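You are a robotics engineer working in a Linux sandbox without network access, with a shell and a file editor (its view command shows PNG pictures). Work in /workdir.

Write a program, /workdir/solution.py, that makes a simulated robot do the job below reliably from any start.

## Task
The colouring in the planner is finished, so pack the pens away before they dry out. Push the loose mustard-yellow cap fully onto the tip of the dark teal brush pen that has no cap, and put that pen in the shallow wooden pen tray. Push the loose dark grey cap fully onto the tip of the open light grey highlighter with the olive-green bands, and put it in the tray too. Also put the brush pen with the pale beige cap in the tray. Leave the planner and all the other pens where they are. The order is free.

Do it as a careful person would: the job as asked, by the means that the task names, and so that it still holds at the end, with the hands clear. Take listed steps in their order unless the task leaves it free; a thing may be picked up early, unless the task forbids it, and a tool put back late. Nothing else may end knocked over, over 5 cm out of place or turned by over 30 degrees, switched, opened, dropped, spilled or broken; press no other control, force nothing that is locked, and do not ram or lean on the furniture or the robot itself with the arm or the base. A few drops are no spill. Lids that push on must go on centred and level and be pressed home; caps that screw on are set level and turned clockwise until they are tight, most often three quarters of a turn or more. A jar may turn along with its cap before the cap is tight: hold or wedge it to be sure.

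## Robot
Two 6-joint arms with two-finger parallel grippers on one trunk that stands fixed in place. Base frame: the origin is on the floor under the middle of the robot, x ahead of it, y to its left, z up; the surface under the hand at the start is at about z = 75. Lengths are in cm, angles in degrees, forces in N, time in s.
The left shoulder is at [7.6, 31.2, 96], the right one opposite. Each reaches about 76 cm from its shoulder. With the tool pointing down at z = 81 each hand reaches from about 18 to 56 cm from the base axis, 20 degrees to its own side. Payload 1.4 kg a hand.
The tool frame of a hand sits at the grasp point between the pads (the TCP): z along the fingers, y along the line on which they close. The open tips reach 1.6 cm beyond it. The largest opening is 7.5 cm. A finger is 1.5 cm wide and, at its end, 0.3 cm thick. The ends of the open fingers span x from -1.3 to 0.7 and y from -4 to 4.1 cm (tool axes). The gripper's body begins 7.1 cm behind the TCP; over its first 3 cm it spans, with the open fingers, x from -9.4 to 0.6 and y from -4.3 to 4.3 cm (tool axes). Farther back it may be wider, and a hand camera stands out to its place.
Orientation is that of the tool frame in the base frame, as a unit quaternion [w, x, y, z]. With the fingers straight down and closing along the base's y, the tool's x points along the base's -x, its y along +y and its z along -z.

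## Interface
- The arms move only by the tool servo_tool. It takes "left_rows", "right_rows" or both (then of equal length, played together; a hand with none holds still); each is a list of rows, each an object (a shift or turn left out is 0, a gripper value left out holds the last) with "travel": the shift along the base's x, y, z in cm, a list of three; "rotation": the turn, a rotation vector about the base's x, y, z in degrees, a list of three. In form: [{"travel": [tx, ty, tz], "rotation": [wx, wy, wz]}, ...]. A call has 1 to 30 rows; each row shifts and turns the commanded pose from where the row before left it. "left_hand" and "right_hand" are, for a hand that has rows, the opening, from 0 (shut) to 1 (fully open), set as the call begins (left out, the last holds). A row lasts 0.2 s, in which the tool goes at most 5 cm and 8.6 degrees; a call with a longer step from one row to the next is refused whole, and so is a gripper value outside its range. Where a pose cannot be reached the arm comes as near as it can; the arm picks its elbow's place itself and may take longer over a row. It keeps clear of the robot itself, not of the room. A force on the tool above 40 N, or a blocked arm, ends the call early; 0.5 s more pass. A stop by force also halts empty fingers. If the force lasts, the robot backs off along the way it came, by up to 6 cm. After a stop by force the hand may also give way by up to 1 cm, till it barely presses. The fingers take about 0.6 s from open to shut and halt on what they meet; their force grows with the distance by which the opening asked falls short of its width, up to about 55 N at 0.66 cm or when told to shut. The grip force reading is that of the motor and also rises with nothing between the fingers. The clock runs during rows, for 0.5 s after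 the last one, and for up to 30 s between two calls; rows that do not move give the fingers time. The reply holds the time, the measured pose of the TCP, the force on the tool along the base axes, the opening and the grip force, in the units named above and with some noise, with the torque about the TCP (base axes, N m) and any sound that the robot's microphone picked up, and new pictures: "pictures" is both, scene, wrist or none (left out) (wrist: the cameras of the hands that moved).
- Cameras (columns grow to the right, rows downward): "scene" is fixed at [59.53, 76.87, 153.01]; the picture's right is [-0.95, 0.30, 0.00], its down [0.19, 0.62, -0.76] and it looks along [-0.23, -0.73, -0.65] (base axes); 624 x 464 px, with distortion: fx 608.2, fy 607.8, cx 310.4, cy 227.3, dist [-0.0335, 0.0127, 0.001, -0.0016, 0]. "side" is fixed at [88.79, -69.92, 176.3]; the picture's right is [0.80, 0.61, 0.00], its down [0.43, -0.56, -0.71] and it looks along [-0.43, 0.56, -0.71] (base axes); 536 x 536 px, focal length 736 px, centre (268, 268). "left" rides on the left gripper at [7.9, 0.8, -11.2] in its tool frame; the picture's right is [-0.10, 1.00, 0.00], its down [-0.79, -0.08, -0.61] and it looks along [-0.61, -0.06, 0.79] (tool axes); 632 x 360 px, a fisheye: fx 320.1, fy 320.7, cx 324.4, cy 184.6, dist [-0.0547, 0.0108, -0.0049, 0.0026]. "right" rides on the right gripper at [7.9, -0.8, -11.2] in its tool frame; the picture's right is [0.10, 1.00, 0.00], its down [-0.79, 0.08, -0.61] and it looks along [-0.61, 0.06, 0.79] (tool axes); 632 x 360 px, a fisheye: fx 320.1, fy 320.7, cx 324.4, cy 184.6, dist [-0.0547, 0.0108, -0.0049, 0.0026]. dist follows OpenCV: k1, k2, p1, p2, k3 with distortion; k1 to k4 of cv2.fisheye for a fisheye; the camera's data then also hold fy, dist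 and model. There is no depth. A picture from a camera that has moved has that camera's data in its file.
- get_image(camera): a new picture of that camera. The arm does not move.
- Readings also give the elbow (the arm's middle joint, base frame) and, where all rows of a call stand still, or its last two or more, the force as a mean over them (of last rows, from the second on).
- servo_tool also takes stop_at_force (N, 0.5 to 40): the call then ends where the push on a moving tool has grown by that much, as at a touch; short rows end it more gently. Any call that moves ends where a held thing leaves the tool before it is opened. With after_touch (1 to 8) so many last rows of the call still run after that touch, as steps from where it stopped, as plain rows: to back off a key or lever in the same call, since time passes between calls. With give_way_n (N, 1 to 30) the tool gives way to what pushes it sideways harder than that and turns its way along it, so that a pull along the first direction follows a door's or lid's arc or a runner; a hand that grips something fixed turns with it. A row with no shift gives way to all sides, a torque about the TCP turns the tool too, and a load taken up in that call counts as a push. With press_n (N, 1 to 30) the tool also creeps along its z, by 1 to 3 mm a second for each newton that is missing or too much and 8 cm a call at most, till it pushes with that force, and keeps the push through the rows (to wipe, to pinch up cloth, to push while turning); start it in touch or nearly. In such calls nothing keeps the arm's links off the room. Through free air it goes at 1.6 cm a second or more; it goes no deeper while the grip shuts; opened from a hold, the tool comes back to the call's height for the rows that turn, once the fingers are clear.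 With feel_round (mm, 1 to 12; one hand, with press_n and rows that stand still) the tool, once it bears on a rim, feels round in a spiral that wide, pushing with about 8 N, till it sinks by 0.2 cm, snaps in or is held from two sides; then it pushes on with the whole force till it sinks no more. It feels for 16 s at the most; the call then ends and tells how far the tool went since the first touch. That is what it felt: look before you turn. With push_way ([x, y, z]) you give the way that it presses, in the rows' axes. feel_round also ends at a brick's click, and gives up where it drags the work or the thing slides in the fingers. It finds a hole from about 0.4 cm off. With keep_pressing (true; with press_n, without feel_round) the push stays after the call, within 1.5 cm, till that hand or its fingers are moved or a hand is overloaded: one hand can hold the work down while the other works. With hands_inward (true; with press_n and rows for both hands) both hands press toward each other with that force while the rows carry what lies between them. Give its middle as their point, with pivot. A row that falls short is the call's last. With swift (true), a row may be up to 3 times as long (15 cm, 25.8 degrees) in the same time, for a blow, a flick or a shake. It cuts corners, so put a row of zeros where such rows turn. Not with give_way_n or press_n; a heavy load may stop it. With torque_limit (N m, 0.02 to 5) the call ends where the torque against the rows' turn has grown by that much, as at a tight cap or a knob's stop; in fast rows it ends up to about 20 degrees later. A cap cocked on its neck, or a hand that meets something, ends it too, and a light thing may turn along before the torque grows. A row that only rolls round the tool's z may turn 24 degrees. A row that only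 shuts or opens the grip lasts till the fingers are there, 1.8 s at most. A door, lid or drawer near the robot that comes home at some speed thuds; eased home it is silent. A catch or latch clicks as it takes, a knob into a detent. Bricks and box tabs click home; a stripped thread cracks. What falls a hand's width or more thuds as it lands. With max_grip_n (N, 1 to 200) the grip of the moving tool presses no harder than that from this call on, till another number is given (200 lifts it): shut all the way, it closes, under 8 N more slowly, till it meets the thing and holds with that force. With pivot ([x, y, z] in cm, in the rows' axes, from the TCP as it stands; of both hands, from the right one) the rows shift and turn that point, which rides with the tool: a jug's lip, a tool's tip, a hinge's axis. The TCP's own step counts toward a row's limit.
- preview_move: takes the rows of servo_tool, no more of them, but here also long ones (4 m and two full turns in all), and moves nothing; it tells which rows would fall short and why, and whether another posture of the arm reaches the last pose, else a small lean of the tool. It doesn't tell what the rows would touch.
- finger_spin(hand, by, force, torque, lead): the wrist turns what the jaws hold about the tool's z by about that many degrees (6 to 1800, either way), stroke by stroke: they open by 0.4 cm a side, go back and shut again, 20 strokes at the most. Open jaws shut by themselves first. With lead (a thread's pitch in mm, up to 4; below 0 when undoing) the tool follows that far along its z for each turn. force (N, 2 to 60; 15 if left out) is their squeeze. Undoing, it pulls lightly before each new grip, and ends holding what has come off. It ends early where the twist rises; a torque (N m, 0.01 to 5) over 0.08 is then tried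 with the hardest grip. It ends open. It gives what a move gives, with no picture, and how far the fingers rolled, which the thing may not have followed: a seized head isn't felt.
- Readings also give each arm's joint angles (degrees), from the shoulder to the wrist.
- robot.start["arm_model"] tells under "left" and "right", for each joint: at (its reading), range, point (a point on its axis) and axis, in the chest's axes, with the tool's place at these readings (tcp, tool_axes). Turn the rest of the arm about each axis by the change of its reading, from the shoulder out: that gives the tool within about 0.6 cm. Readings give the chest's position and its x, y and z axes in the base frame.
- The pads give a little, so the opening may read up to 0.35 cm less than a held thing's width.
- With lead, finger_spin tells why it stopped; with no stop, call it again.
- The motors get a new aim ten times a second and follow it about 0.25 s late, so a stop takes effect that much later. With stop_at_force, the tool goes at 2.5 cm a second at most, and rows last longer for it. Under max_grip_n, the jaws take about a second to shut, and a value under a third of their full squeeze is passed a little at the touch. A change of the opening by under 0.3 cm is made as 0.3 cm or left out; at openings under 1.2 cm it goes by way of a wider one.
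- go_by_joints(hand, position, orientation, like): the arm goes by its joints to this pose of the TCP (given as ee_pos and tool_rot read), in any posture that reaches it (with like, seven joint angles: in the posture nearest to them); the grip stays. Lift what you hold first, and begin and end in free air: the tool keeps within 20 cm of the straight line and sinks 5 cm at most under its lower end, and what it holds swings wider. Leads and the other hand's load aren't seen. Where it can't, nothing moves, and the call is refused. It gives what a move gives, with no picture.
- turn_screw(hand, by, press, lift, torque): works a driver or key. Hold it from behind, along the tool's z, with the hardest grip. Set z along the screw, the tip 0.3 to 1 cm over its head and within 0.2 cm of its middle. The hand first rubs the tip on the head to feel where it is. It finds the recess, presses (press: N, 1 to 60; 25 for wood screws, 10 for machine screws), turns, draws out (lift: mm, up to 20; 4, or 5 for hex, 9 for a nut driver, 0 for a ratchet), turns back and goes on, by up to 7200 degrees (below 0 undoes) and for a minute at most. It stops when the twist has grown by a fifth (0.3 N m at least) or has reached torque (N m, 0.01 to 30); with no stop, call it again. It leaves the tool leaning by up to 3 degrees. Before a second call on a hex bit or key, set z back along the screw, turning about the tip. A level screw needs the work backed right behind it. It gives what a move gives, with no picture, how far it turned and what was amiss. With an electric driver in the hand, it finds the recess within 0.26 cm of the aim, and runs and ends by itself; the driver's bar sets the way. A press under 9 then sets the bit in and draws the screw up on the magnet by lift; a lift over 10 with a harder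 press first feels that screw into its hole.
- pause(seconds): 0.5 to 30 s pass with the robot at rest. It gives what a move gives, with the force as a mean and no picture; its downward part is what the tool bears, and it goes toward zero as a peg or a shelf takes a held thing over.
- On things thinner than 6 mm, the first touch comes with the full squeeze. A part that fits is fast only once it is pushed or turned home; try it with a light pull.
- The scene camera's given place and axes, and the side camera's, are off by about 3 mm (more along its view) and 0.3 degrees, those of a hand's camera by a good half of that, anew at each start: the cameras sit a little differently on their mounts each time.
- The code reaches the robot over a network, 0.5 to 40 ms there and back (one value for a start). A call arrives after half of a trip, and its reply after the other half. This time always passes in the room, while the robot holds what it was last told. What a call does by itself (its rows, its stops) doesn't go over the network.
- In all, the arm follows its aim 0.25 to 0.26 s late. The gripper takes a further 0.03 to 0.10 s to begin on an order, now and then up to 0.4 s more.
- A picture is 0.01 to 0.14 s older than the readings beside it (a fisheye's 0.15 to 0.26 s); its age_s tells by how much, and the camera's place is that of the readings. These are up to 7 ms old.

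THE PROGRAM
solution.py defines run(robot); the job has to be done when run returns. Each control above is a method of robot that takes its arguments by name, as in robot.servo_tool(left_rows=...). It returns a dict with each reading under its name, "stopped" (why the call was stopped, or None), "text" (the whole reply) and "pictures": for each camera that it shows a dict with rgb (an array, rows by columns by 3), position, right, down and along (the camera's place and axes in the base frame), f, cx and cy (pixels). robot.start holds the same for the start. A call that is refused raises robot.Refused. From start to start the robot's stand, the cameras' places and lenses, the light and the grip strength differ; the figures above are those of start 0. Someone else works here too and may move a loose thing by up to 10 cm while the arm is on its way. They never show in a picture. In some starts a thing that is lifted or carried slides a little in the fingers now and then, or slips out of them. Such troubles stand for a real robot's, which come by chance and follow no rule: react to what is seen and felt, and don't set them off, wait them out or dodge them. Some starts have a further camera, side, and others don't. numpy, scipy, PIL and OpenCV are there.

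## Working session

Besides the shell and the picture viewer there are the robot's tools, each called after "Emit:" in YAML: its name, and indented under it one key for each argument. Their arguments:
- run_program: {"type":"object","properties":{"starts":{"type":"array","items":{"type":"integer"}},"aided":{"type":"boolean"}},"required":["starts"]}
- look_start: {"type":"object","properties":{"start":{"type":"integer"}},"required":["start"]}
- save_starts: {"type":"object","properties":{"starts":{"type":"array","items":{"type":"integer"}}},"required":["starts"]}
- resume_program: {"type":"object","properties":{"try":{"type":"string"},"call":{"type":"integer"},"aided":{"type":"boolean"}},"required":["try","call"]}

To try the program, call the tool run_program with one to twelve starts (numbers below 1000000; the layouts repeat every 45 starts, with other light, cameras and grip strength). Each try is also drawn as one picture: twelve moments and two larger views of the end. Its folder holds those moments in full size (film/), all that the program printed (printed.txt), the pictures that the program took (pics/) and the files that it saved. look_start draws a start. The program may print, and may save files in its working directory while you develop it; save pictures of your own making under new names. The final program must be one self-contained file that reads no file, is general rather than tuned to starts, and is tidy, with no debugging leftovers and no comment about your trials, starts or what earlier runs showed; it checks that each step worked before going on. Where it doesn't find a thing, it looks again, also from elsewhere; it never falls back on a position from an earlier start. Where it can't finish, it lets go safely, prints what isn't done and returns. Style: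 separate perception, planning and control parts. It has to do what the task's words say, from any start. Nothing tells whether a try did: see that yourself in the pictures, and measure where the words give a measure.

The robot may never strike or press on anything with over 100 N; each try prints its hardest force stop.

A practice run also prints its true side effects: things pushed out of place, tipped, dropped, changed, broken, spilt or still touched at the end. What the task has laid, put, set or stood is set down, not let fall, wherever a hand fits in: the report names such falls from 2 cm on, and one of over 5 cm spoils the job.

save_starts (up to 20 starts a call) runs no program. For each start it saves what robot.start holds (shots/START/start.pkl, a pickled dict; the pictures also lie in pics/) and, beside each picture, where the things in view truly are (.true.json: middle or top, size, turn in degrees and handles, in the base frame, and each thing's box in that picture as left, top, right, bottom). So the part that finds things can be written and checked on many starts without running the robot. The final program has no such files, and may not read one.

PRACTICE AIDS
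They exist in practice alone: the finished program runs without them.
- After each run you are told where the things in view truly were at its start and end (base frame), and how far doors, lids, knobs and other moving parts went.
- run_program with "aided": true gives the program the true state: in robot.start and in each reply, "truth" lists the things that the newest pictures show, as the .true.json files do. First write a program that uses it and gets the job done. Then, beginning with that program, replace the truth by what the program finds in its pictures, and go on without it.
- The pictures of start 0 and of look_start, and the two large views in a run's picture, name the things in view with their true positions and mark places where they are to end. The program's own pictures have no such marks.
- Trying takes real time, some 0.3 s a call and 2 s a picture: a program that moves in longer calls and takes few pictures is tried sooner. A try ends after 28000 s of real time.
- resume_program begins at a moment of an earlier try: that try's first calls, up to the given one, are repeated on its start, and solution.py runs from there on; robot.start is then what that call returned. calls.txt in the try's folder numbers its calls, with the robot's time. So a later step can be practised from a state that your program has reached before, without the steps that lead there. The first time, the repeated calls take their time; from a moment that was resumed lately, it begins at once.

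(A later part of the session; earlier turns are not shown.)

```bash
cd /workdir; cat src/e_control.py
```

```text
# ======================================================================
# Control
# ======================================================================

FULL_OPENING = 7.5
DRAG = np.array([0.28, 0.62, 0.31, 0.3, 0.32, 0.28])  # by which friction keeps each joint behind its aim


class Trouble(Exception):
    """A step did not work out; the table has to be looked at again."""


class Arm:
    """One arm: its measured joint angles `q`, its commanded ones `aim`, and the rod that it holds, in tool axes.
    A joint comes to rest short of its aim by `bias`, and by `drag` against the way that it moved."""

    def __init__(self, start, side):
        self.side, self.sign = side, 1 if side == "left" else -1
        self.kin, self.held = Kinematics(start, side), None
        self.read(start)
        self.aim, self.bias, self.drag = self.q, np.zeros(6), DRAG

    def read(self, reply):
        tool = Rotation.from_quat(np.roll(reply[self.side + "_tool_rot"], -1)).as_matrix()
        self.q = self.kin.read_joints(np.array(reply[self.side + "_ee_pos"]), tool)
        self.opening = reply[self.side + "_grip_width"]

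    @property
    def pose(self):
        return self.kin.pose(self.q)

    @property
    def load(self):
        return self.held.carried(*self.pose)

    @property
    def grips(self):
        return -0.45 < self.opening - 2 * self.held.kind.radius < 0.55

    def sight_load(self, view):
        """Note by the hand's own view how its load now sits."""
        fit = fit_held(self.held, view)
        if fit.good:
            self.held = fit.rod.in_hand(*self.pose)

    def learn(self, goal, way):
        self.bias = np.clip(self.bias + 0.55 * (goal - self.q), -1.5, 1.5)
        self.drag = np.clip(self.drag + 0.2 * (goal - self.q) * way, 0.7 * DRAG, 1.5 * DRAG)

    def rows(self, path, pace):
        """Servo rows that take the commanded pose through these joint angles, each within a pace and a swing."""
        tcps, tools, _, _ = self.kin.chain(np.vstack([self.aim, path]))
        rows = []
        for shift, spin in zip(np.diff(tcps, axis=0), turn_vector(tools[1:] @ np.swapaxes(tools[:-1], 1, 2))):
            count = int(max(norm(shift) / pace, norm(spin) / 7.5)) + 1
            rows += [{"travel": (shift / count).tolist(), "rotation": (spin / count).tolist()}] * count
        return rows


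class Rig:
    """Both arms' motions and cameras."""

    def __init__(self, robot, scene):
        self.robot, self.scene, self.heard = robot, scene, []
        self.arms = Arm(robot.start, "left"), Arm(robot.start, "right")

    def other(self, arm):
        return self.arms[arm is self.arms[0]]

    def read(self, reply):
        for arm in self.arms:
            arm.read(reply)
        return reply

    def play(self, paths, pace=3.5, rest=2, opening=None):
        """Run the arms' commanded poses along their paths together."""
        rows = {arm: arm.rows(path, pace) for arm, path in paths.items()}
        total = max(map(len, rows.values())) + rest
        for first in range(0, total, 30):
            call = {arm.side + "_rows": (own + [{}] * total)[first:min(first + 30, total)] for arm, own in rows.items()}
            if opening is not None:
                call.update({arm.side + "_hand": opening / FULL_OPENING for arm in paths})
            try:
                reply = self.read(self.robot.servo_tool(**call))
            except self.robot.Refused as refusal:
                reply = {"stopped": str(refusal)}
            self.heard += str(reply.get("heard") or "").split()
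            if reply["stopped"] or "out of reach" in reply["text"]:
                for arm in paths:
                    arm.aim = arm.q
                raise Trouble(f"a move was cut short: {reply['stopped'] or 'out of reach'}")
        for arm, path in paths.items():
            arm.aim = path[-1]

    def check_grips(self):
        """Make sure that whatever is meant to be held still is."""
        lost = [arm for arm in self.arms if arm.held and not arm.grips]
        names = " and the ".join(arm.held.kind.name for arm in lost)
        for arm in lost:
            arm.held = None
        if lost:
            raise Trouble(f"the {names} is not between the fingers")

    def set_fingers(self, arm, opening):
        self.play({arm: [arm.aim]}, rest=3, opening=opening)

    def let_go(self, arm, wider):
        held, arm.held = arm.held, None
        self.set_fingers(arm, 2 * held.kind.radius + wider)

    def travel(self, arm, tcp, tool, opening=None):
        """Bring a hand to a pose over the things on the table."""
        goal = arm.kin.joints(tcp, tool)
        path = plan_path(self.scene, arm, self.other(arm), goal) if arm.kin.margin(goal) > 0 else None
        if path is None:
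            raise Trouble(f"the {arm.side} hand has no free way")
        self.play({arm: path}, opening=opening)
        self.check_grips()
        if np.abs(arm.q - goal).max() > 5:
            raise Trouble(f"the {arm.side} hand fell short")

    def glide(self, arm, tcp, tool, tries=1, tolerance=0.06, opening=None):
        """Move a hand straight to a pose, aiming each joint beyond its friction.  Gives how far off it ends."""
        for _ in range(tries):
            start, attitude = arm.pose
            share = np.linspace(0, 1, int(norm(tcp - start) / 0.8) + 2)[:, None]
            path = arm.kin.joints(start + share * (tcp - start), turn(share * turn_vector(tool @ attitude.T)) @ attitude)
            if arm.kin.margin(path[-1]) < 0:
                raise Trouble(f"the {arm.side} hand is at the end of its reach")
            way = np.sign(path[-1] - arm.q) * (np.abs(path[-1] - arm.q) > 0.04)
            aims = path + way * arm.drag
            self.play({arm: np.vstack([aims, *[aims[-1]] * 3, path[-1]]) + arm.bias}, rest=0, opening=opening)
            arm.learn(path[-1], way)
            self.check_grips()
            if norm(arm.pose[0] - tcp) < tolerance:
                break
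        return arm.pose[0] - tcp

    def touch(self, arm, tcp, tool):
        """Glide toward a pose from which something may keep the hand; nothing is learnt from falling short."""
        learnt = arm.bias, arm.drag
        off = self.glide(arm, tcp, tool)
        arm.bias, arm.drag = learnt
        return off

    def shift(self, arm, by):
        tcp, tool = arm.pose
        return self.touch(arm, tcp + by, tool)

    def stand_by(self, arm):
        """Take a hand out of the other's way, to its own side; a load stays low over the table."""
        tcp, tool = np.array([31.0, 42.0 * arm.sign, TABLE_Z + 18]), hand_axes(direction(180 + 10 * arm.sign))
        if arm.held:
            tcp[2] += CLEAR_Z - lowest(tcp, tool, arm.held, arm.opening)
        if norm(arm.pose[0] - tcp) > 2:
            self.travel(arm, tcp, tool)

    def recover(self):
        """After trouble: note what has been lost, raise both hands, and part them if they are close."""
        for arm in self.arms:
            if arm.held and not arm.grips:
                arm.held = None
        for arm, other in (self.arms, self.arms[::-1]):
            by = max(CLEAR_Z - lowest(*arm.pose, arm.held, arm.opening), 0) * UP
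            if gap_between(*figure(arm.kin, arm.q, arm.held), *figure(other.kin, other.q, other.held)) < 2.5:
                wider = by + 2.5 * unit((arm.pose[0] - other.pose[0]) * [1, 1, 0])
                if np.isfinite(posture_cost(self.scene, arm.kin, (arm.pose[0] + wider)[None], arm.pose[1][None], None)):
                    by = wider
            if norm(by) > 0.5:
                self.shift(arm, by)

    def look(self, *arms):
        """New views from these hands' cameras, each with the other arm masked."""
        reply = self.read(self.robot.servo_tool(**{arm.side + "_rows": [{}] for arm in arms}, pictures="wrist"))
        self.check_grips()
        views = [View(reply["pictures"][arm.side], arm.kin, arm.q, arm.opening) for arm in arms]
        for view, other in zip(views, map(self.other, arms)):
            view.hide_fingers(*other.pose, other.opening, 6)
            view.hide_balls(other.kin.body(other.q)[FINGER_BALLS:], BODY_RADII[FINGER_BALLS:])
        return views
```

```bash
cd /workdir; cat src/f_job.py
```

```text
# ======================================================================
# The job
# ======================================================================

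# The left hand's places for looking the table over, as (TCP, heading, roll, lean); the right hand's are mirrored.
SURVEY = (((25, 30, 97), 180, 0, 5), ((38, 26, 96), 180, 0, 0), ((33, 6, 95), 170, 0, 0),
          ((33, -14, 86), 30, -50, 0), ((34, 24, 89), 110, 0, 0), ((47, 22, 91), 175, 0, -15), ((34, 20, 89), 250, 0, 0))
SURVEY_SHIFTS = ((0, 0, 0), (-2, 5, -3), (1, 2, -5), (-1, 10, -2))
ATTEMPTS = 3
ROUNDS = 2
OVERSHOOT = 0.5


def overlap(arms):
    """How far the tip of the pen in one hand is inside the cap in the other."""
    pen, cap = (arm.load for arm in arms)
    return (pen.front - cap.front) @ pen.way


class Handling:
    """Taking a thing and putting it down, each checked by sight and feel."""

    def __init__(self, rig, scene):
        self.rig, self.scene = rig, scene

    def hover(self, arm, held, place, rolls, opening=None):
        """Bring a hand over the pose in which its load is at a resting place.  Gives the hand's roll."""
        (cost,), (roll,) = reach(self.scene, arm.kin, held, place.as_array, rolls)
        if not np.isfinite(cost):
            raise Trouble(f"the {place.kind.name} is out of the {arm.side} hand's reach there")
        tcp, tool = resting_pose(self.scene, held, place, roll)
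        self.rig.stand_by(self.rig.other(arm))
        self.rig.travel(arm, tcp + HOVER * UP, tool, opening)
        return roll

    def spot(self, arm, rod):
        """Look closely at a resting thing and note just where it is."""
        self.scene.rods.pop(rod.kind, None)
        rod, sureness = recognise(rod, self.rig.look(arm))
        if sureness < SURE:
            raise Trouble(f"the {rod.kind.name} does not show where it was")
        self.scene.rods[rod.kind] = rod
        return rod

    def take(self, hold):
        rig, arm, held = self.rig, hold.arm, hold.held
        rod = self.scene.rods[held.kind]
        roll = self.hover(arm, held, rod, PICK_ROLLS, FULL_OPENING)
        room = self.scene.room(rod.at(held.pad_place), rod.kind)
        for height, opening in ((2.2, 5.0), (1.5, np.clip(2 * room - 1.3, 1.9, 3.2))):
            rod = self.spot(arm, rod)
            tcp, tool = resting_pose(self.scene, held, rod, roll)
            rig.glide(arm, tcp + height * UP, tool, tries=2, tolerance=0.15, opening=opening)
        if rod.standing:
            rig.glide(arm, tcp, tool, tries=2, tolerance=0.15)
        elif rig.touch(arm, tcp - OVERSHOOT * UP, tool)[2] > OVERSHOOT + 0.6:
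            raise Trouble(f"the fingers do not get down beside the {rod.kind.name}")
        rig.set_fingers(arm, 0.0)
        arm.held = self.scene.rods.pop(rod.kind).in_hand(tcp, tool).centred
        rig.check_grips()
        rig.shift(arm, HOVER * UP)
        arm.sight_load(rig.look(arm)[0])

    def sight_place(self, arm, place):
        """Look at the load and at its place, which goes along with the tray if it is in it."""
        view, tray = self.rig.look(arm)[0], self.scene.tray
        arm.sight_load(view)
        view.hide_balls(arm.load.spine(25), np.full(25, 0.9))
        if tray.inside(place.middle) > 0:
            found, plain = find_rim([view], tray, 1.2, np.arange(-1.5, 1.6, 0.5))
            if plain < 0.05:
                raise Trouble("the tray does not show where it was")
            self.scene.move_tray(found)
            place = place.in_hand(*tray.frame).carried(*found.frame)
        if not is_bare(view, place):
            raise Trouble(f"the place for the {place.kind.name} is not free")
        return place

    def put(self, arm, place):
        rig = self.rig
        roll = self.hover(arm, arm.held, place, PUT_ROLLS)
        for height, tries in ((2.2, 2), (1.5, 3)):
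            place = self.sight_place(arm, place)
            tcp, tool = resting_pose(self.scene, arm.held, place, roll)
            rig.glide(arm, tcp + height * UP, tool, tries, tolerance=0.1)
        if rig.touch(arm, tcp - OVERSHOOT * UP, tool)[2] > OVERSHOOT + 0.65:
            raise Trouble(f"the {place.kind.name} does not go down")
        rig.let_go(arm, 0.8)
        self.scene.rods[place.kind] = place
        rig.shift(arm, HOVER * UP)
        rig.set_fingers(arm, FULL_OPENING)
        self.spot(arm, place)


class Capping:
    """Pushing the cap in one hand onto the pen in the other; the pen's hand ends with the capped pen."""

    def __init__(self, rig, arms, pair, meeting):
        self.rig, self.arms, self.pair, self.meeting = rig, arms, pair, meeting
        self.pen_arm, self.cap_arm = arms

    def sight(self):
        """Note where both cameras show the pen and the cap.  Gives whether they do so plainly."""
        views, depth, plain = self.rig.look(*self.arms), overlap(self.arms), True
        for arm, own, other, covered in zip(self.arms, views, views[::-1], (depth + 0.45, 0.0)):
            if depth < -0.3:
                arm.sight_load(own)
            fit = fit_facing(arm.held, own, other, covered)
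            if fit.support > 0.5 and fit.lengths[0] > 0.5:
                arm.held = fit.rod.in_hand(*arm.pose)
            plain &= fit.support > 0.5 and fit.lengths.min() > 0.3
        return plain

    def cap_pose(self, gap):
        """The pose of the cap's hand with the mouth on the pen's axis, this far before its tip."""
        pen = self.pen_arm.load
        self.meeting = Meeting(pen.front, pen.way, self.meeting.rolls)
        return self.meeting.pose(self.cap_arm.held, 1, gap)

    def line_up(self, gap, miss, skew):
        """Bring the cap to a gap before the tip, till the cameras show it within a miss and a skew."""
        for _ in range(4):
            self.rig.glide(self.cap_arm, *self.cap_pose(gap), tries=3, tolerance=0.5 * miss)
            plain = self.sight()
            pen, cap = self.pen_arm.load, self.cap_arm.load
            off = norm(np.cross(cap.front - pen.front, pen.way))
            if (plain or gap > 1) and off < miss and angle_between(pen.way, -cap.way) < skew:
                return
            if not plain and 0.3 < gap < 1:
                gap -= 0.15
        raise Trouble(f"the {self.pair.cap.name} does not line up with its pen")

    def thread(self):
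        """Slide the cap over the pen's tip, up to its seat."""
        self.line_up(0.6, 0.18, 4.0)
        self.line_up(-0.7, 0.18, 2.5)
        for depth in np.arange(self.pair.depth - 0.3, 1.0, -0.9)[::-1]:
            self.rig.touch(self.cap_arm, *self.cap_pose(-depth))
            if overlap(self.arms) < depth - 0.8:
                raise Trouble(f"the {self.pair.cap.name} does not go over the tip")

    def strains(self, rest, force):
        meeting = self.meeting
        return [arm.kin.strain(q, force * meeting.push(role), meeting.tip) for role, (arm, q) in enumerate(zip(self.arms, rest))]

    def press(self, rest, force):
        """Let the hands push toward each other with a force, or pull if it is below 0."""
        self.rig.play({arm: [q + strain] for arm, q, strain in zip(self.arms, rest, self.strains(rest, force))}, pace=1.0)
        self.rig.check_grips()

    def seat(self):
        """Push harder and harder till the cap snaps home, then try it with a light pull.  Gives whether it is fast."""
        rest, self.rig.heard = [arm.q for arm in self.arms], []
        most = min(22, 19.5 / np.abs(self.strains(rest, 1.0)).max())
        for force in np.r_[3, 7, np.arange(10, most, 2), most]:
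            self.press(rest, force)
            if self.rig.heard:
                break
        for share in (0.5, 0.0):
            self.press(rest, share * force)
        if "snap" not in self.rig.heard:
            return False
        before = overlap(self.arms)
        self.press(rest, -2.5)
        parted = before - overlap(self.arms)
        self.press(rest, 0.0)
        return parted < 0.7 and "pop" not in self.rig.heard

    def part(self):
        """Draw the cap's hand back along the pen."""
        for _ in range(3):
            way = self.pen_arm.load.way if self.pen_arm.held else self.meeting.way
            behind = (self.cap_arm.pose[0] - self.pen_arm.pose[0]) @ way
            if behind < self.apart - 0.7:
                self.rig.shift(self.cap_arm, (self.apart - behind) * way)

    def carry_out(self):
        rig, pen_arm, cap_arm = self.rig, self.pen_arm, self.cap_arm
        taken, planned = [arm.held for arm in self.arms], self.meeting
        poses = planned.pose(pen_arm.held, 0), planned.pose(cap_arm.held, 1, STAND_OFF)
        self.apart = (poses[1][0] - poses[0][0]) @ planned.way
        rig.stand_by(cap_arm)
        for arm, pose in zip(self.arms, poses):
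            rig.travel(arm, *pose)
        try:
            self.sight()
            rig.glide(pen_arm, *planned.pose(pen_arm.held, 0), tries=2, tolerance=0.3)
            for _ in range(2):
                self.line_up(1.4, 0.8, 8.0)
                self.thread()
                if self.seat():
                    break
                self.part()
            else:
                raise Trouble(f"the {self.pair.cap.name} does not snap on")
        except Trouble:
            self.part()
            raise
        finally:
            for arm, held in zip(self.arms, taken):
                if arm.held:
                    arm.held = Rod(held.kind, held.at(held.pad_place - arm.held.pad_place), held.way)
        pen_arm.held = Rod(self.pair.capped, pen_arm.held.at(self.pair.depth - self.pair.cap.length), pen_arm.held.way)
        rig.let_go(cap_arm, 2.0)
        rig.shift(cap_arm, -3.5 * cap_arm.pose[1][:, 2])


class Job:
    """What to do next, by what is known of the table and what the hands hold."""

    def __init__(self, robot):
        self.scene = Scene()
        self.rig = Rig(robot, self.scene)
        self.handling = Handling(self.rig, self.scene)
        self.surveys, self.setbacks, self.calibrated, self.stale = 0, 0, False, True
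        self.capped, self.chance = set(), np.random.default_rng(0)

    @property
    def free_arms(self):
        return [arm for arm in self.rig.arms if not arm.held]

    def holder(self, kind):
        return next((arm for arm in self.rig.arms if arm.held and arm.held.kind is kind), None)

    def scatter(self, costs):
        """Costs with some chance added after setbacks, so that a plan that fails is not tried for ever."""
        return costs + max(self.setbacks - 1, 0) * self.chance.random(np.shape(costs))

    def survey(self):
        """Look the table over with the empty hands, each time from other places."""
        shift, views = SURVEY_SHIFTS[self.surveys % len(SURVEY_SHIFTS)], []
        self.surveys += 1
        for arm in self.free_arms:
            self.rig.stand_by(self.rig.other(arm))
            for tcp, heading, roll, lean in SURVEY:
                tool = hand_axes(direction(heading * arm.sign), roll * arm.sign, lean)
                self.rig.travel(arm, np.add(tcp, shift) * [1, arm.sign, 1], tool, FULL_OPENING)
                views += self.rig.look(arm)
        if not self.calibrated:
            self.calibrated = calibrate(views) > 300
            if not self.calibrated:
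                raise Trouble("the hands' views of the table do not agree")
        kinds = [BEIGE_PEN]
        for pair in PAIRS:
            kinds += [pair.capped] if pair in self.capped else [pair.pen, pair.cap]
        if views:
            self.scene.update(TableMap(views), [kind for kind in kinds if not self.holder(kind)])
        if self.scene.tray is None:
            raise Trouble("the tray is not found")

    def routes(self, kind):
        if kind not in self.scene.rods:
            raise Trouble(f"the {kind.name} is not found")
        return Routes(self.scene, self.free_arms, self.scene.rods[kind], self.scatter)

    def put_aside(self, arm, places=None, costs=None):
        """Put a hand's load down at the cheapest of these places, or else at a free one near by."""
        if places is None:
            places, costs = staging_places(self.scene, arm.load, arm.held.way[2] > 0.65)
        costs = self.scatter(costs + reach(self.scene, arm.kin, arm.held, places, PUT_ROLLS)[0])
        if not np.isfinite(costs.min(initial=np.inf)):
            raise Trouble(f"there is no place to put the {arm.held.kind.name} down")
        self.handling.put(arm, places.pick(costs.argmin()))

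    def advance(self, step):
        if not np.isfinite(step.cost):
            raise Trouble(f"the {step.hold.held.kind.name} cannot be reached")
        self.handling.take(step.hold)
        if step.places is not None:
            self.put_aside(step.hold.arm, step.places, step.onward)

    def cap(self, pair):
        """One step toward a capped pen."""
        arms = self.holder(pair.pen), self.holder(pair.cap)
        unsuited = [arm for arm in self.rig.arms if arm.held and not np.isfinite(capping_cost(arm.held, pair))]
        if unsuited:
            return self.put_aside(unsuited[0])
        if all(arms):
            meeting = plan_meeting(self.scene, arms, pair, self.scatter)
            if meeting is None or self.setbacks % 4 == 3:
                self.setbacks += 1
                return self.put_aside(arms[0])
            try:
                return Capping(self.rig, arms, pair, meeting).carry_out()
            finally:
                if self.holder(pair.capped):
                    self.capped.add(pair)
        missing = [kind for kind in (pair.cap, pair.pen) if not self.holder(kind)]
        if any(arms) and missing[0] not in self.scene.rods:
            self.stale = True
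            return self.put_aside(arms[0] or arms[1])
        routes = [self.routes(kind) for kind in missing]
        options = [[route.best(lambda hold: capping_cost(hold.held, pair) if hold.arm is arm else np.inf)
                    for route, arm in zip(routes, order)] for order in (self.free_arms, self.free_arms[::-1])]
        steps = min(options, key=lambda steps: sum(step.cost for step in steps))
        if any(arms) and not np.isfinite(steps[0].cost):
            return self.put_aside(arms[0] or arms[1])
        self.advance(min(steps, key=lambda step: step.places is None))

    def pack(self, kind):
        """One step toward a capped pen in the tray."""
        strays = [arm for arm in self.rig.arms if arm.held and arm.held.kind is not kind]
        if strays:
            return self.put_aside(strays[0])
        arm, (places, costs) = self.holder(kind), tray_places(self.scene, kind)

        def packing_cost(hold):
            return (reach(self.scene, hold.arm.kin, hold.held, places, PUT_ROLLS)[0] + costs).min()

        if arm is None:
            self.advance(self.routes(kind).best(packing_cost))
        elif np.isfinite(packing_cost(Hold(arm, arm.held, 0))):
            self.put_aside(arm, places, costs)
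        else:
            self.put_aside(arm)

    def persist(self, done, step=None):
        """Take steps till something is done, looking the table over anew after each trouble."""
        self.setbacks = 0
        for _ in range(4 * ATTEMPTS):
            try:
                if self.stale:
                    self.rig.recover()
                    self.survey()
                    self.stale = False
                if done():
                    return
                step()
            except Trouble as trouble:
                print(f"Trouble: {trouble}.")
                self.stale, self.setbacks = True, self.setbacks + 1
                if self.setbacks >= ATTEMPTS:
                    return

    def undone(self):
        """What is left to do, in words."""
        left = [f"the {pair.cap.name} is not on its pen" for pair in PAIRS if pair not in self.capped]
        pens = [pair.capped for pair in PAIRS] + [BEIGE_PEN]
        return left + [f"the {kind.name} is not seen in the tray" for kind in pens if not self.scene.packed(kind)]

    def work(self):
        """Cap and pack the pens, then empty the hands and look the result over."""
        for pair in PAIRS:
            self.persist(lambda: pair in self.capped, lambda: self.cap(pair))
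            if pair in self.capped:
                self.persist(lambda: self.scene.packed(pair.capped), lambda: self.pack(pair.capped))
        self.persist(lambda: self.scene.packed(BEIGE_PEN), lambda: self.pack(BEIGE_PEN))
        for arm in self.rig.arms:
            self.persist(lambda: not arm.held, lambda: self.put_aside(arm))
        self.stale = True
        self.persist(lambda: True)

    def withdraw(self):
        """Let go of anything still held, just above the table, and take the hands clear."""
        for arm in self.rig.arms:
            try:
                if arm.held:
                    self.rig.shift(arm, (TABLE_Z - lowest(*arm.pose, arm.held, arm.opening)) * UP)
                    self.rig.let_go(arm, 1.0)
                    self.rig.shift(arm, HOVER * UP)
                self.rig.stand_by(arm)
            except Trouble as trouble:
                print(f"Trouble: {trouble}.")


def run(robot):
    job = Job(robot)
    for _ in range(ROUNDS):
        job.work()
        if not job.undone():
            break
    job.withdraw()
    print("Not done: " + "; ".join(job.undone()) + "." if job.undone() else "All three pens lie capped in the tray.")
```

```bash
cd /workdir; cat src/d_planning.py
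```

```text
# ======================================================================
# Planning
# ======================================================================

HOVER = 4.3
CLEAR_Z = TABLE_Z + 4.4
TIP_X, TIP_Z = 0.72, 1.57
PICK_ROLLS = np.array([-10.0, 0.0, 10.0])
PUT_ROLLS = np.array([-15.0, -8.0, 0.0, 8.0, 15.0])
REGRIP_COST = 4.0


def holding_pose(held, rod, roll):
    """The TCP and tool axes that bring a rod in the hand to this place, with the hand rolled about it."""
    fingers = unit(UP - held.way * held.way[2])
    tool = hand_axes(rod.way, roll) @ np.array([held.way, np.cross(fingers, held.way), fingers])
    return rod.front - tool @ held.front, tool


def to_base(tcp, tool, points):
    return tcp[..., None, :] + points @ np.swapaxes(tool, -1, -2)


def fingertips(tcp, tool, opening):
    return to_base(tcp, tool, np.transpose(grid([-TIP_X, TIP_X], np.array([-1, 1]) * (opening / 2 + 0.15), [TIP_Z])))


def lowest(tcp, tool, held, opening):
    """The height of the lowest point of a hand and its load."""
    low = (to_base(tcp, tool, HAND_BALLS[:, :3])[..., 2] - HAND_BALLS[:, 3]).min(-1)
    low = np.minimum(low, fingertips(tcp, tool, opening)[..., 2].min(-1))
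    return low if held is None else np.minimum(low, held.carried(tcp, tool).spine(2)[..., 2].min(-1) - held.kind.radius)


def figure(kin, q, held):
    """Centres and radii of balls round an arm and its load."""
    if held is None:
        return kin.body(q), BODY_RADII
    return np.concatenate([kin.body(q), held.carried(*kin.pose(q)).spine(9)], -2), np.r_[BODY_RADII, np.full(9, 0.8)]


def gap_between(centres, radii, others, other_radii):
    gaps = norm(centres[..., :, None, :] - others[..., None, :, :]) - radii[:, None] - other_radii
    return gaps.min((-1, -2))


def gap_to_room(scene, centres, radii, ignoring=None):
    """How far balls stay from the robot's platform and from caps that stand upright."""
    gaps = norm(np.maximum(np.maximum(PLATFORM[0] - centres, centres - PLATFORM[1]), 0))
    for rod in scene.rods.values():
        if rod.standing and rod.kind is not ignoring:
            gaps = np.minimum(gaps, norm(centres - rod.at(rod.kind.length - 0.5)) - 1.2)
    return (gaps - radii).min(-1)


def penalty(value, least, weight):
    """A cost that rises as a margin shrinks, and is endless below the least one allowed."""
    return np.where(value > least, weight / np.maximum(value, least), np.inf)


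def posture_cost(scene, kin, tcp, tool, ignoring):
    """How near each pose comes to the arm's limits and to the room; endless if it cannot be taken."""
    margin = np.minimum(kin.margin(kin.joints(tcp, tool)), kin.margin(kin.joints(tcp + HOVER * UP, tool)))
    cost, fine = np.full(margin.shape, np.inf), margin > 3
    balls = HAND_BALLS[FINGER_BALLS:]
    centres = to_base(tcp[fine], tool[fine], balls[:, :3])
    above = (centres[..., 2] - balls[:, 3]).min(-1) - Tray.RIM_Z
    beside = np.minimum(*[gap_to_room(scene, centres + lift * UP, balls[:, 3], ignoring) for lift in (0, HOVER)])
    cost[fine] = penalty(margin[fine] - 2, 1, 8) + penalty(np.minimum(above, beside), 0.6, 1)
    return cost


def reach(scene, kin, held, places, rolls):
    """For a rod in the hand and each of an array of resting places: the cost, and the hand's best roll."""
    if places.standing:
        rolls = np.arange(-180.0, 180, 10)
    tcp, tool = holding_pose(held, Rod(held.kind, places.front[:, None], places.way[:, None]), rolls)
    cost = posture_cost(scene, kin, tcp, tool, held.kind) + (0 if places.standing else (rolls / 15) ** 2)
    room = np.maximum(scene.room(places.at(held.pad_place), held.kind), 0.2)
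    return cost.min(1) + 1 / room + 10 * np.maximum(1.3 - room, 0), rolls[cost.argmin(1)]


def resting_pose(scene, held, place, roll):
    """The pose of a hand whose load is at a resting place, with the fingertips not below the floor."""
    tcp, tool = holding_pose(held, place, roll)
    tips = fingertips(tcp, tool, 2 * held.kind.radius)[:, 2].min()
    return tcp + max(scene.floor(place.middle) - tips, 0) * UP, tool


def resting_places(scene, kind, middles, ways):
    """Places for a lying rod, and the least room along each."""
    middles = middles * [1, 1, 0] + (scene.floor(middles) + kind.radius)[:, None] * UP
    places = Rod(kind, middles + ways * kind.length / 2, ways)
    return places, scene.room(places.spine(int(kind.length) + 1), kind).min(1)


def staging_places(scene, rod, upright):
    """Free places at which to put a thing down for another grip, and a cost for each."""
    kind = rod.kind
    x, y, heading = grid(np.arange(20, 52, 2), np.arange(-38, 39, 2), [0] if upright else np.arange(0, 360, 20))
    if upright:
        places = Rod(kind, np.c_[x, y, np.full(len(x), TABLE_Z)], np.tile(DOWN, (len(x), 1)))
        room = np.where(scene.tray.inside(places.front) < 0, scene.room(places.front, kind) - 1.5, 0)
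    else:
        places, room = resting_places(scene, kind, np.c_[x, y, 0 * x], direction(heading))
    cost = penalty(np.minimum(room, 4), 1.7, 4) + 0.02 * norm(places.middle - rod.middle) + 3 * upright
    free = np.isfinite(cost)
    return places.pick(free), cost[free]


def tray_places(scene, kind):
    """Free places for a pen in the tray, and a cost for each that spreads three pens evenly."""
    tray, wall = scene.tray, -Tray.INNER[1]
    slots = wall + (tray.edge - wall) * np.array([0.22, 0.5, 0.78])
    slack = np.clip(Tray.INNER[0] - kind.length / 2 - 1.5, 0, 2)
    along, across, sense = grid(np.unique([-slack, 0, slack]), np.linspace(slots[0] - 0.7, slots[2] + 0.7, 21), [-1, 1])
    places, _ = resting_places(scene, kind, tray.point(along, across, 0), sense[:, None] * tray.axes[0])
    room = scene.room(places.along(np.linspace(2.5, kind.length - 2.5, 7)), kind).min(1)
    return places, penalty(room, 0.9, 1) + 3 * np.abs(across[:, None] - slots).min(1) + 0.1 * np.abs(along)


@dataclass
class Hold:
    """A way to take a thing: the arm, the thing's place in the hand, and a cost for the hand's lean."""

    arm: object
    held: Rod
    cost: float


def holds_for(arms, kind, upright):
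    """The holds worth trying."""
    for arm in arms:
        if upright:
            for lean in (50, 60):
                way = direction(0, lean)
                yield Hold(arm, Rod(kind, 0.8 * UP + (kind.length - 0.55) * way, way), (lean - 50) / 20)
            continue
        backs = {kind.grip, kind.length / 2} | ({0.7 * kind.length} if kind.length > 10 else set())
        for back, sense, lean in zip(*grid(sorted(backs), [1, -1], [-33, -24, -12, 0, 12])):
            way = direction(0, lean)
            depth = TIP_Z + (TIP_X * abs(way[2]) - kind.radius) / way[0]
            yield Hold(arm, Rod(kind, depth * UP + back * sense * way, sense * way), (lean / 30) ** 2)


def capping_cost(held, pair):
    """How well a hold suits pushing the cap on: the front must be free, and on the camera's side of the hand."""
    back = held.pad_place
    least, most = (pair.depth + 0.85, held.kind.grip + 1.2) if held.kind is pair.pen else (1.9, held.kind.length)
    fits = held.kind in (pair.pen, pair.cap) and held.way[0] > 0 and least < back < most
    return 2 * abs(back - held.kind.grip) if fits else np.inf


@dataclass
class Step:
    """The next hold for a thing.  With `places` it is to be put down again; `onward` is the cost from each."""

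    cost: float
    hold: Hold
    places: Rod = None
    onward: np.ndarray = None


class Routes:
    """What it costs to take a resting thing with each hold, where it is and at each place where it could be put."""

    def __init__(self, scene, arms, rod, scatter):
        self.scene, self.holds = scene, list(holds_for(arms, rod.kind, rod.standing))
        self.places, self.place_cost = staging_places(scene, rod, rod.standing)
        self.now = scatter(self.costs(rod.as_array)[:, 0] + [hold.cost for hold in self.holds])
        self.staged = None

    def costs(self, places):
        return np.array([reach(self.scene, hold.arm.kin, hold.held, places, PICK_ROLLS)[0] for hold in self.holds])

    def best(self, wish):
        """The first step of the cheapest route to a hold, each of which `wish` gives a cost."""
        goal = value = np.array([wish(hold) for hold in self.holds])
        onward = None
        if (self.now + goal).min() > REGRIP_COST + 2 and len(self.place_cost):
            if self.staged is None:
                self.staged = self.costs(self.places)
            leaning = np.array([hold.cost for hold in self.holds])
            for _ in range(2):
                onward = (self.staged + (value + leaning)[:, None]).min(0) + self.place_cost + REGRIP_COST
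                value = np.minimum(goal, (self.staged + onward).min(1))
        best = (self.now + value).argmin()
        staging = (self.places, onward) if value[best] < goal[best] else ()
        return Step(self.now[best] + value[best], self.holds[best], *staging)


MEETING_ROLLS = np.arange(-70.0, 71, 10)
PUSH = 15.0
STAND_OFF = 2.5


@dataclass
class Meeting:
    """Where pen and cap are brought together: the pen's tip, its direction, and the rolls of both hands.
    The pen's hand has role 0, the cap's has role 1."""

    tip: np.ndarray
    way: np.ndarray
    rolls: tuple

    def push(self, role):
        return self.way * (1 - 2 * role)

    def pose(self, held, role, gap=0.0):
        """A hand's pose with its load's front this far short of the meeting point."""
        return holding_pose(held, Rod(held.kind, self.tip - gap * self.push(role), self.push(role)), self.rolls[role])


def pushing_cost(scene, arm, meeting, role, gap):
    """The cost of each of an array of meetings for one arm: its limits, the strain of the push,
    the height, and whether its camera sees the meeting against bare wood."""
    kin, (tcp, tool) = arm.kin, meeting.pose(arm.held, role, gap)
    q = kin.joints(tcp, tool)
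    cost = np.full(q.shape[:-1], np.inf)
    fine = kin.margin(q) > 6
    tcp, tool, q = tcp[fine], tool[fine], q[fine]
    way, tip = (np.broadcast_to(v, fine.shape + (3,))[fine] for v in (meeting.push(role), meeting.tip))
    strain = kin.strain(q, PUSH * way, tip)
    eye = to_base(tcp + gap * way, tool, np.array([[7.9, 0, -11.2]]))
    rays = tip[:, None] + np.array([-4.0, -2, 0, 2, 4])[:, None] * way[:, None] - eye
    behind = eye + rays * (TABLE_Z - eye[..., 2:]) / np.minimum(rays[..., 2:], -1e-3)
    ends = tcp, tcp - (STAND_OFF + 1 - gap) * role * way
    cost[fine] = (np.maximum(*[posture_cost(scene, kin, end, tool, None) for end in ends])
                  + penalty(kin.margin(q + 1.3 * strain), 1, 4)
                  + penalty(np.minimum(*[lowest(end, tool, arm.held, 3.0) for end in ends]) - Tray.RIM_Z, 1.0, 1)
                  + (np.abs(strain).max(-1) / 13) ** 4 + np.clip(1.5 - scene.room(behind), 0, 1.5).sum(-1))
    return cost


def plan_meeting(scene, arms, pair, scatter):
    """The best meeting for the pen's arm and the cap's arm, or None."""
    x, y, z, heading, rise = grid(np.arange(22, 47, 3), np.arange(-30, 31, 3), TABLE_Z + np.array([4.6, 7]),
                                  np.arange(0, 360, 15), [-15, 0, 15])
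    free = scene.room(np.c_[x, y, z]) > 2.5
    tips, ways, gaps = np.c_[x, y, z][free], direction(heading, rise)[free], (0.0, -pair.depth)
    everywhere = Meeting(tips[:, None], ways[:, None], (MEETING_ROLLS,) * 2)
    costs = [pushing_cost(scene, arm, everywhere, role, gaps[role]) for role, arm in enumerate(arms)]

    sample = Meeting(np.zeros(3), direction(0), (MEETING_ROLLS[:, None], MEETING_ROLLS[None]))
    hands = [to_base(*sample.pose(arm.held, role, gaps[role]), HAND_BALLS[:, :3]) for role, arm in enumerate(arms)]
    apart = np.abs(MEETING_ROLLS[:, None] + MEETING_ROLLS)
    together = penalty(gap_between(hands[0], HAND_BALLS[:, 3], hands[1], HAND_BALLS[:, 3]), 0.3, 1)
    together += np.where(apart >= 50, ((apart - 90) / 25) ** 2, np.inf)

    usable = np.flatnonzero(np.isfinite(costs[0].min(1) + costs[1].min(1)))
    total = (costs[0] + scatter(0.3 * (tips[:, 2:] - TABLE_Z)))[usable, :, None] + costs[1][usable, None] + together
    for index in np.argsort(total, axis=None)[:3000]:
        place, first, second = np.unravel_index(index, total.shape)
        meeting = Meeting(tips[usable[place]], ways[usable[place]], (MEETING_ROLLS[first], MEETING_ROLLS[second]))
        if np.isfinite(total.flat[index]) and arms_stay_apart(arms, meeting, gaps):
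            return meeting
    return None


def arms_stay_apart(arms, meeting, gaps):
    """Whether the arms keep clear of each other at a meeting, and so do the poses that they aim for in the push."""
    bodies = []
    for role, arm in enumerate(arms):
        q = arm.kin.joints(*meeting.pose(arm.held, role, gaps[role]))
        strain = arm.kin.strain(q, PUSH * meeting.push(role), meeting.tip)
        bodies.append(arm.kin.body(q + np.array([0, 0.6, 1.2])[:, None] * strain)[:, FINGER_BALLS:])
    radii = BODY_RADII[FINGER_BALLS:]
    return (gap_between(bodies[0], radii, bodies[1], radii) > [1.0, 0.0, -0.5]).all()


DETOURS = sorted(np.transpose(grid([0, 3, 6, 10, -4], [0, 2.5, 6, 11], [0, 6, 12])), key=lambda d: np.abs(d) @ [1, 2, 1])


def plan_path(scene, arm, other, goal):
    """Joint angles that lead an arm to `goal` above the things on the table, or None.  The joints turn evenly,
    on a detour outward, upward or to the arm's own side where something is in the way."""
    kin = arm.kin
    length = max(np.abs(goal - arm.q).max() / 6, norm(kin.pose(goal)[0] - arm.pose[0]) / 2.5)
    share = np.linspace(0, 1, int(length) + 3)[:, None]
    plain, tool = kin.pose(arm.q + share * (goal - arm.q))
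    ways = np.stack(np.broadcast_arrays(unit((plain - kin.foot) * [1, 1, 0]), UP, [0, arm.sign, 0]), -1)
    obstacle = figure(other.kin, other.q, other.held)
    for detour in DETOURS:
        tcp = plain + np.sin(np.pi * share) * (ways @ detour)
        tcp[:, 2] += np.maximum(CLEAR_Z - lowest(tcp, tool, arm.held, arm.opening), 0)
        path = kin.joints(tcp, tool)
        balls = figure(kin, path, arm.held)
        slack = np.array([gap_to_room(scene, *balls) - 1.2, gap_between(*balls, *obstacle) - 2.5, kin.margin(path) / 3 - 1])
        if (slack.min(1) >= np.minimum(slack[:, [0, -1]].min(1) - 0.1, 0)).all():
            return np.vstack([path, goal])
    return None
```

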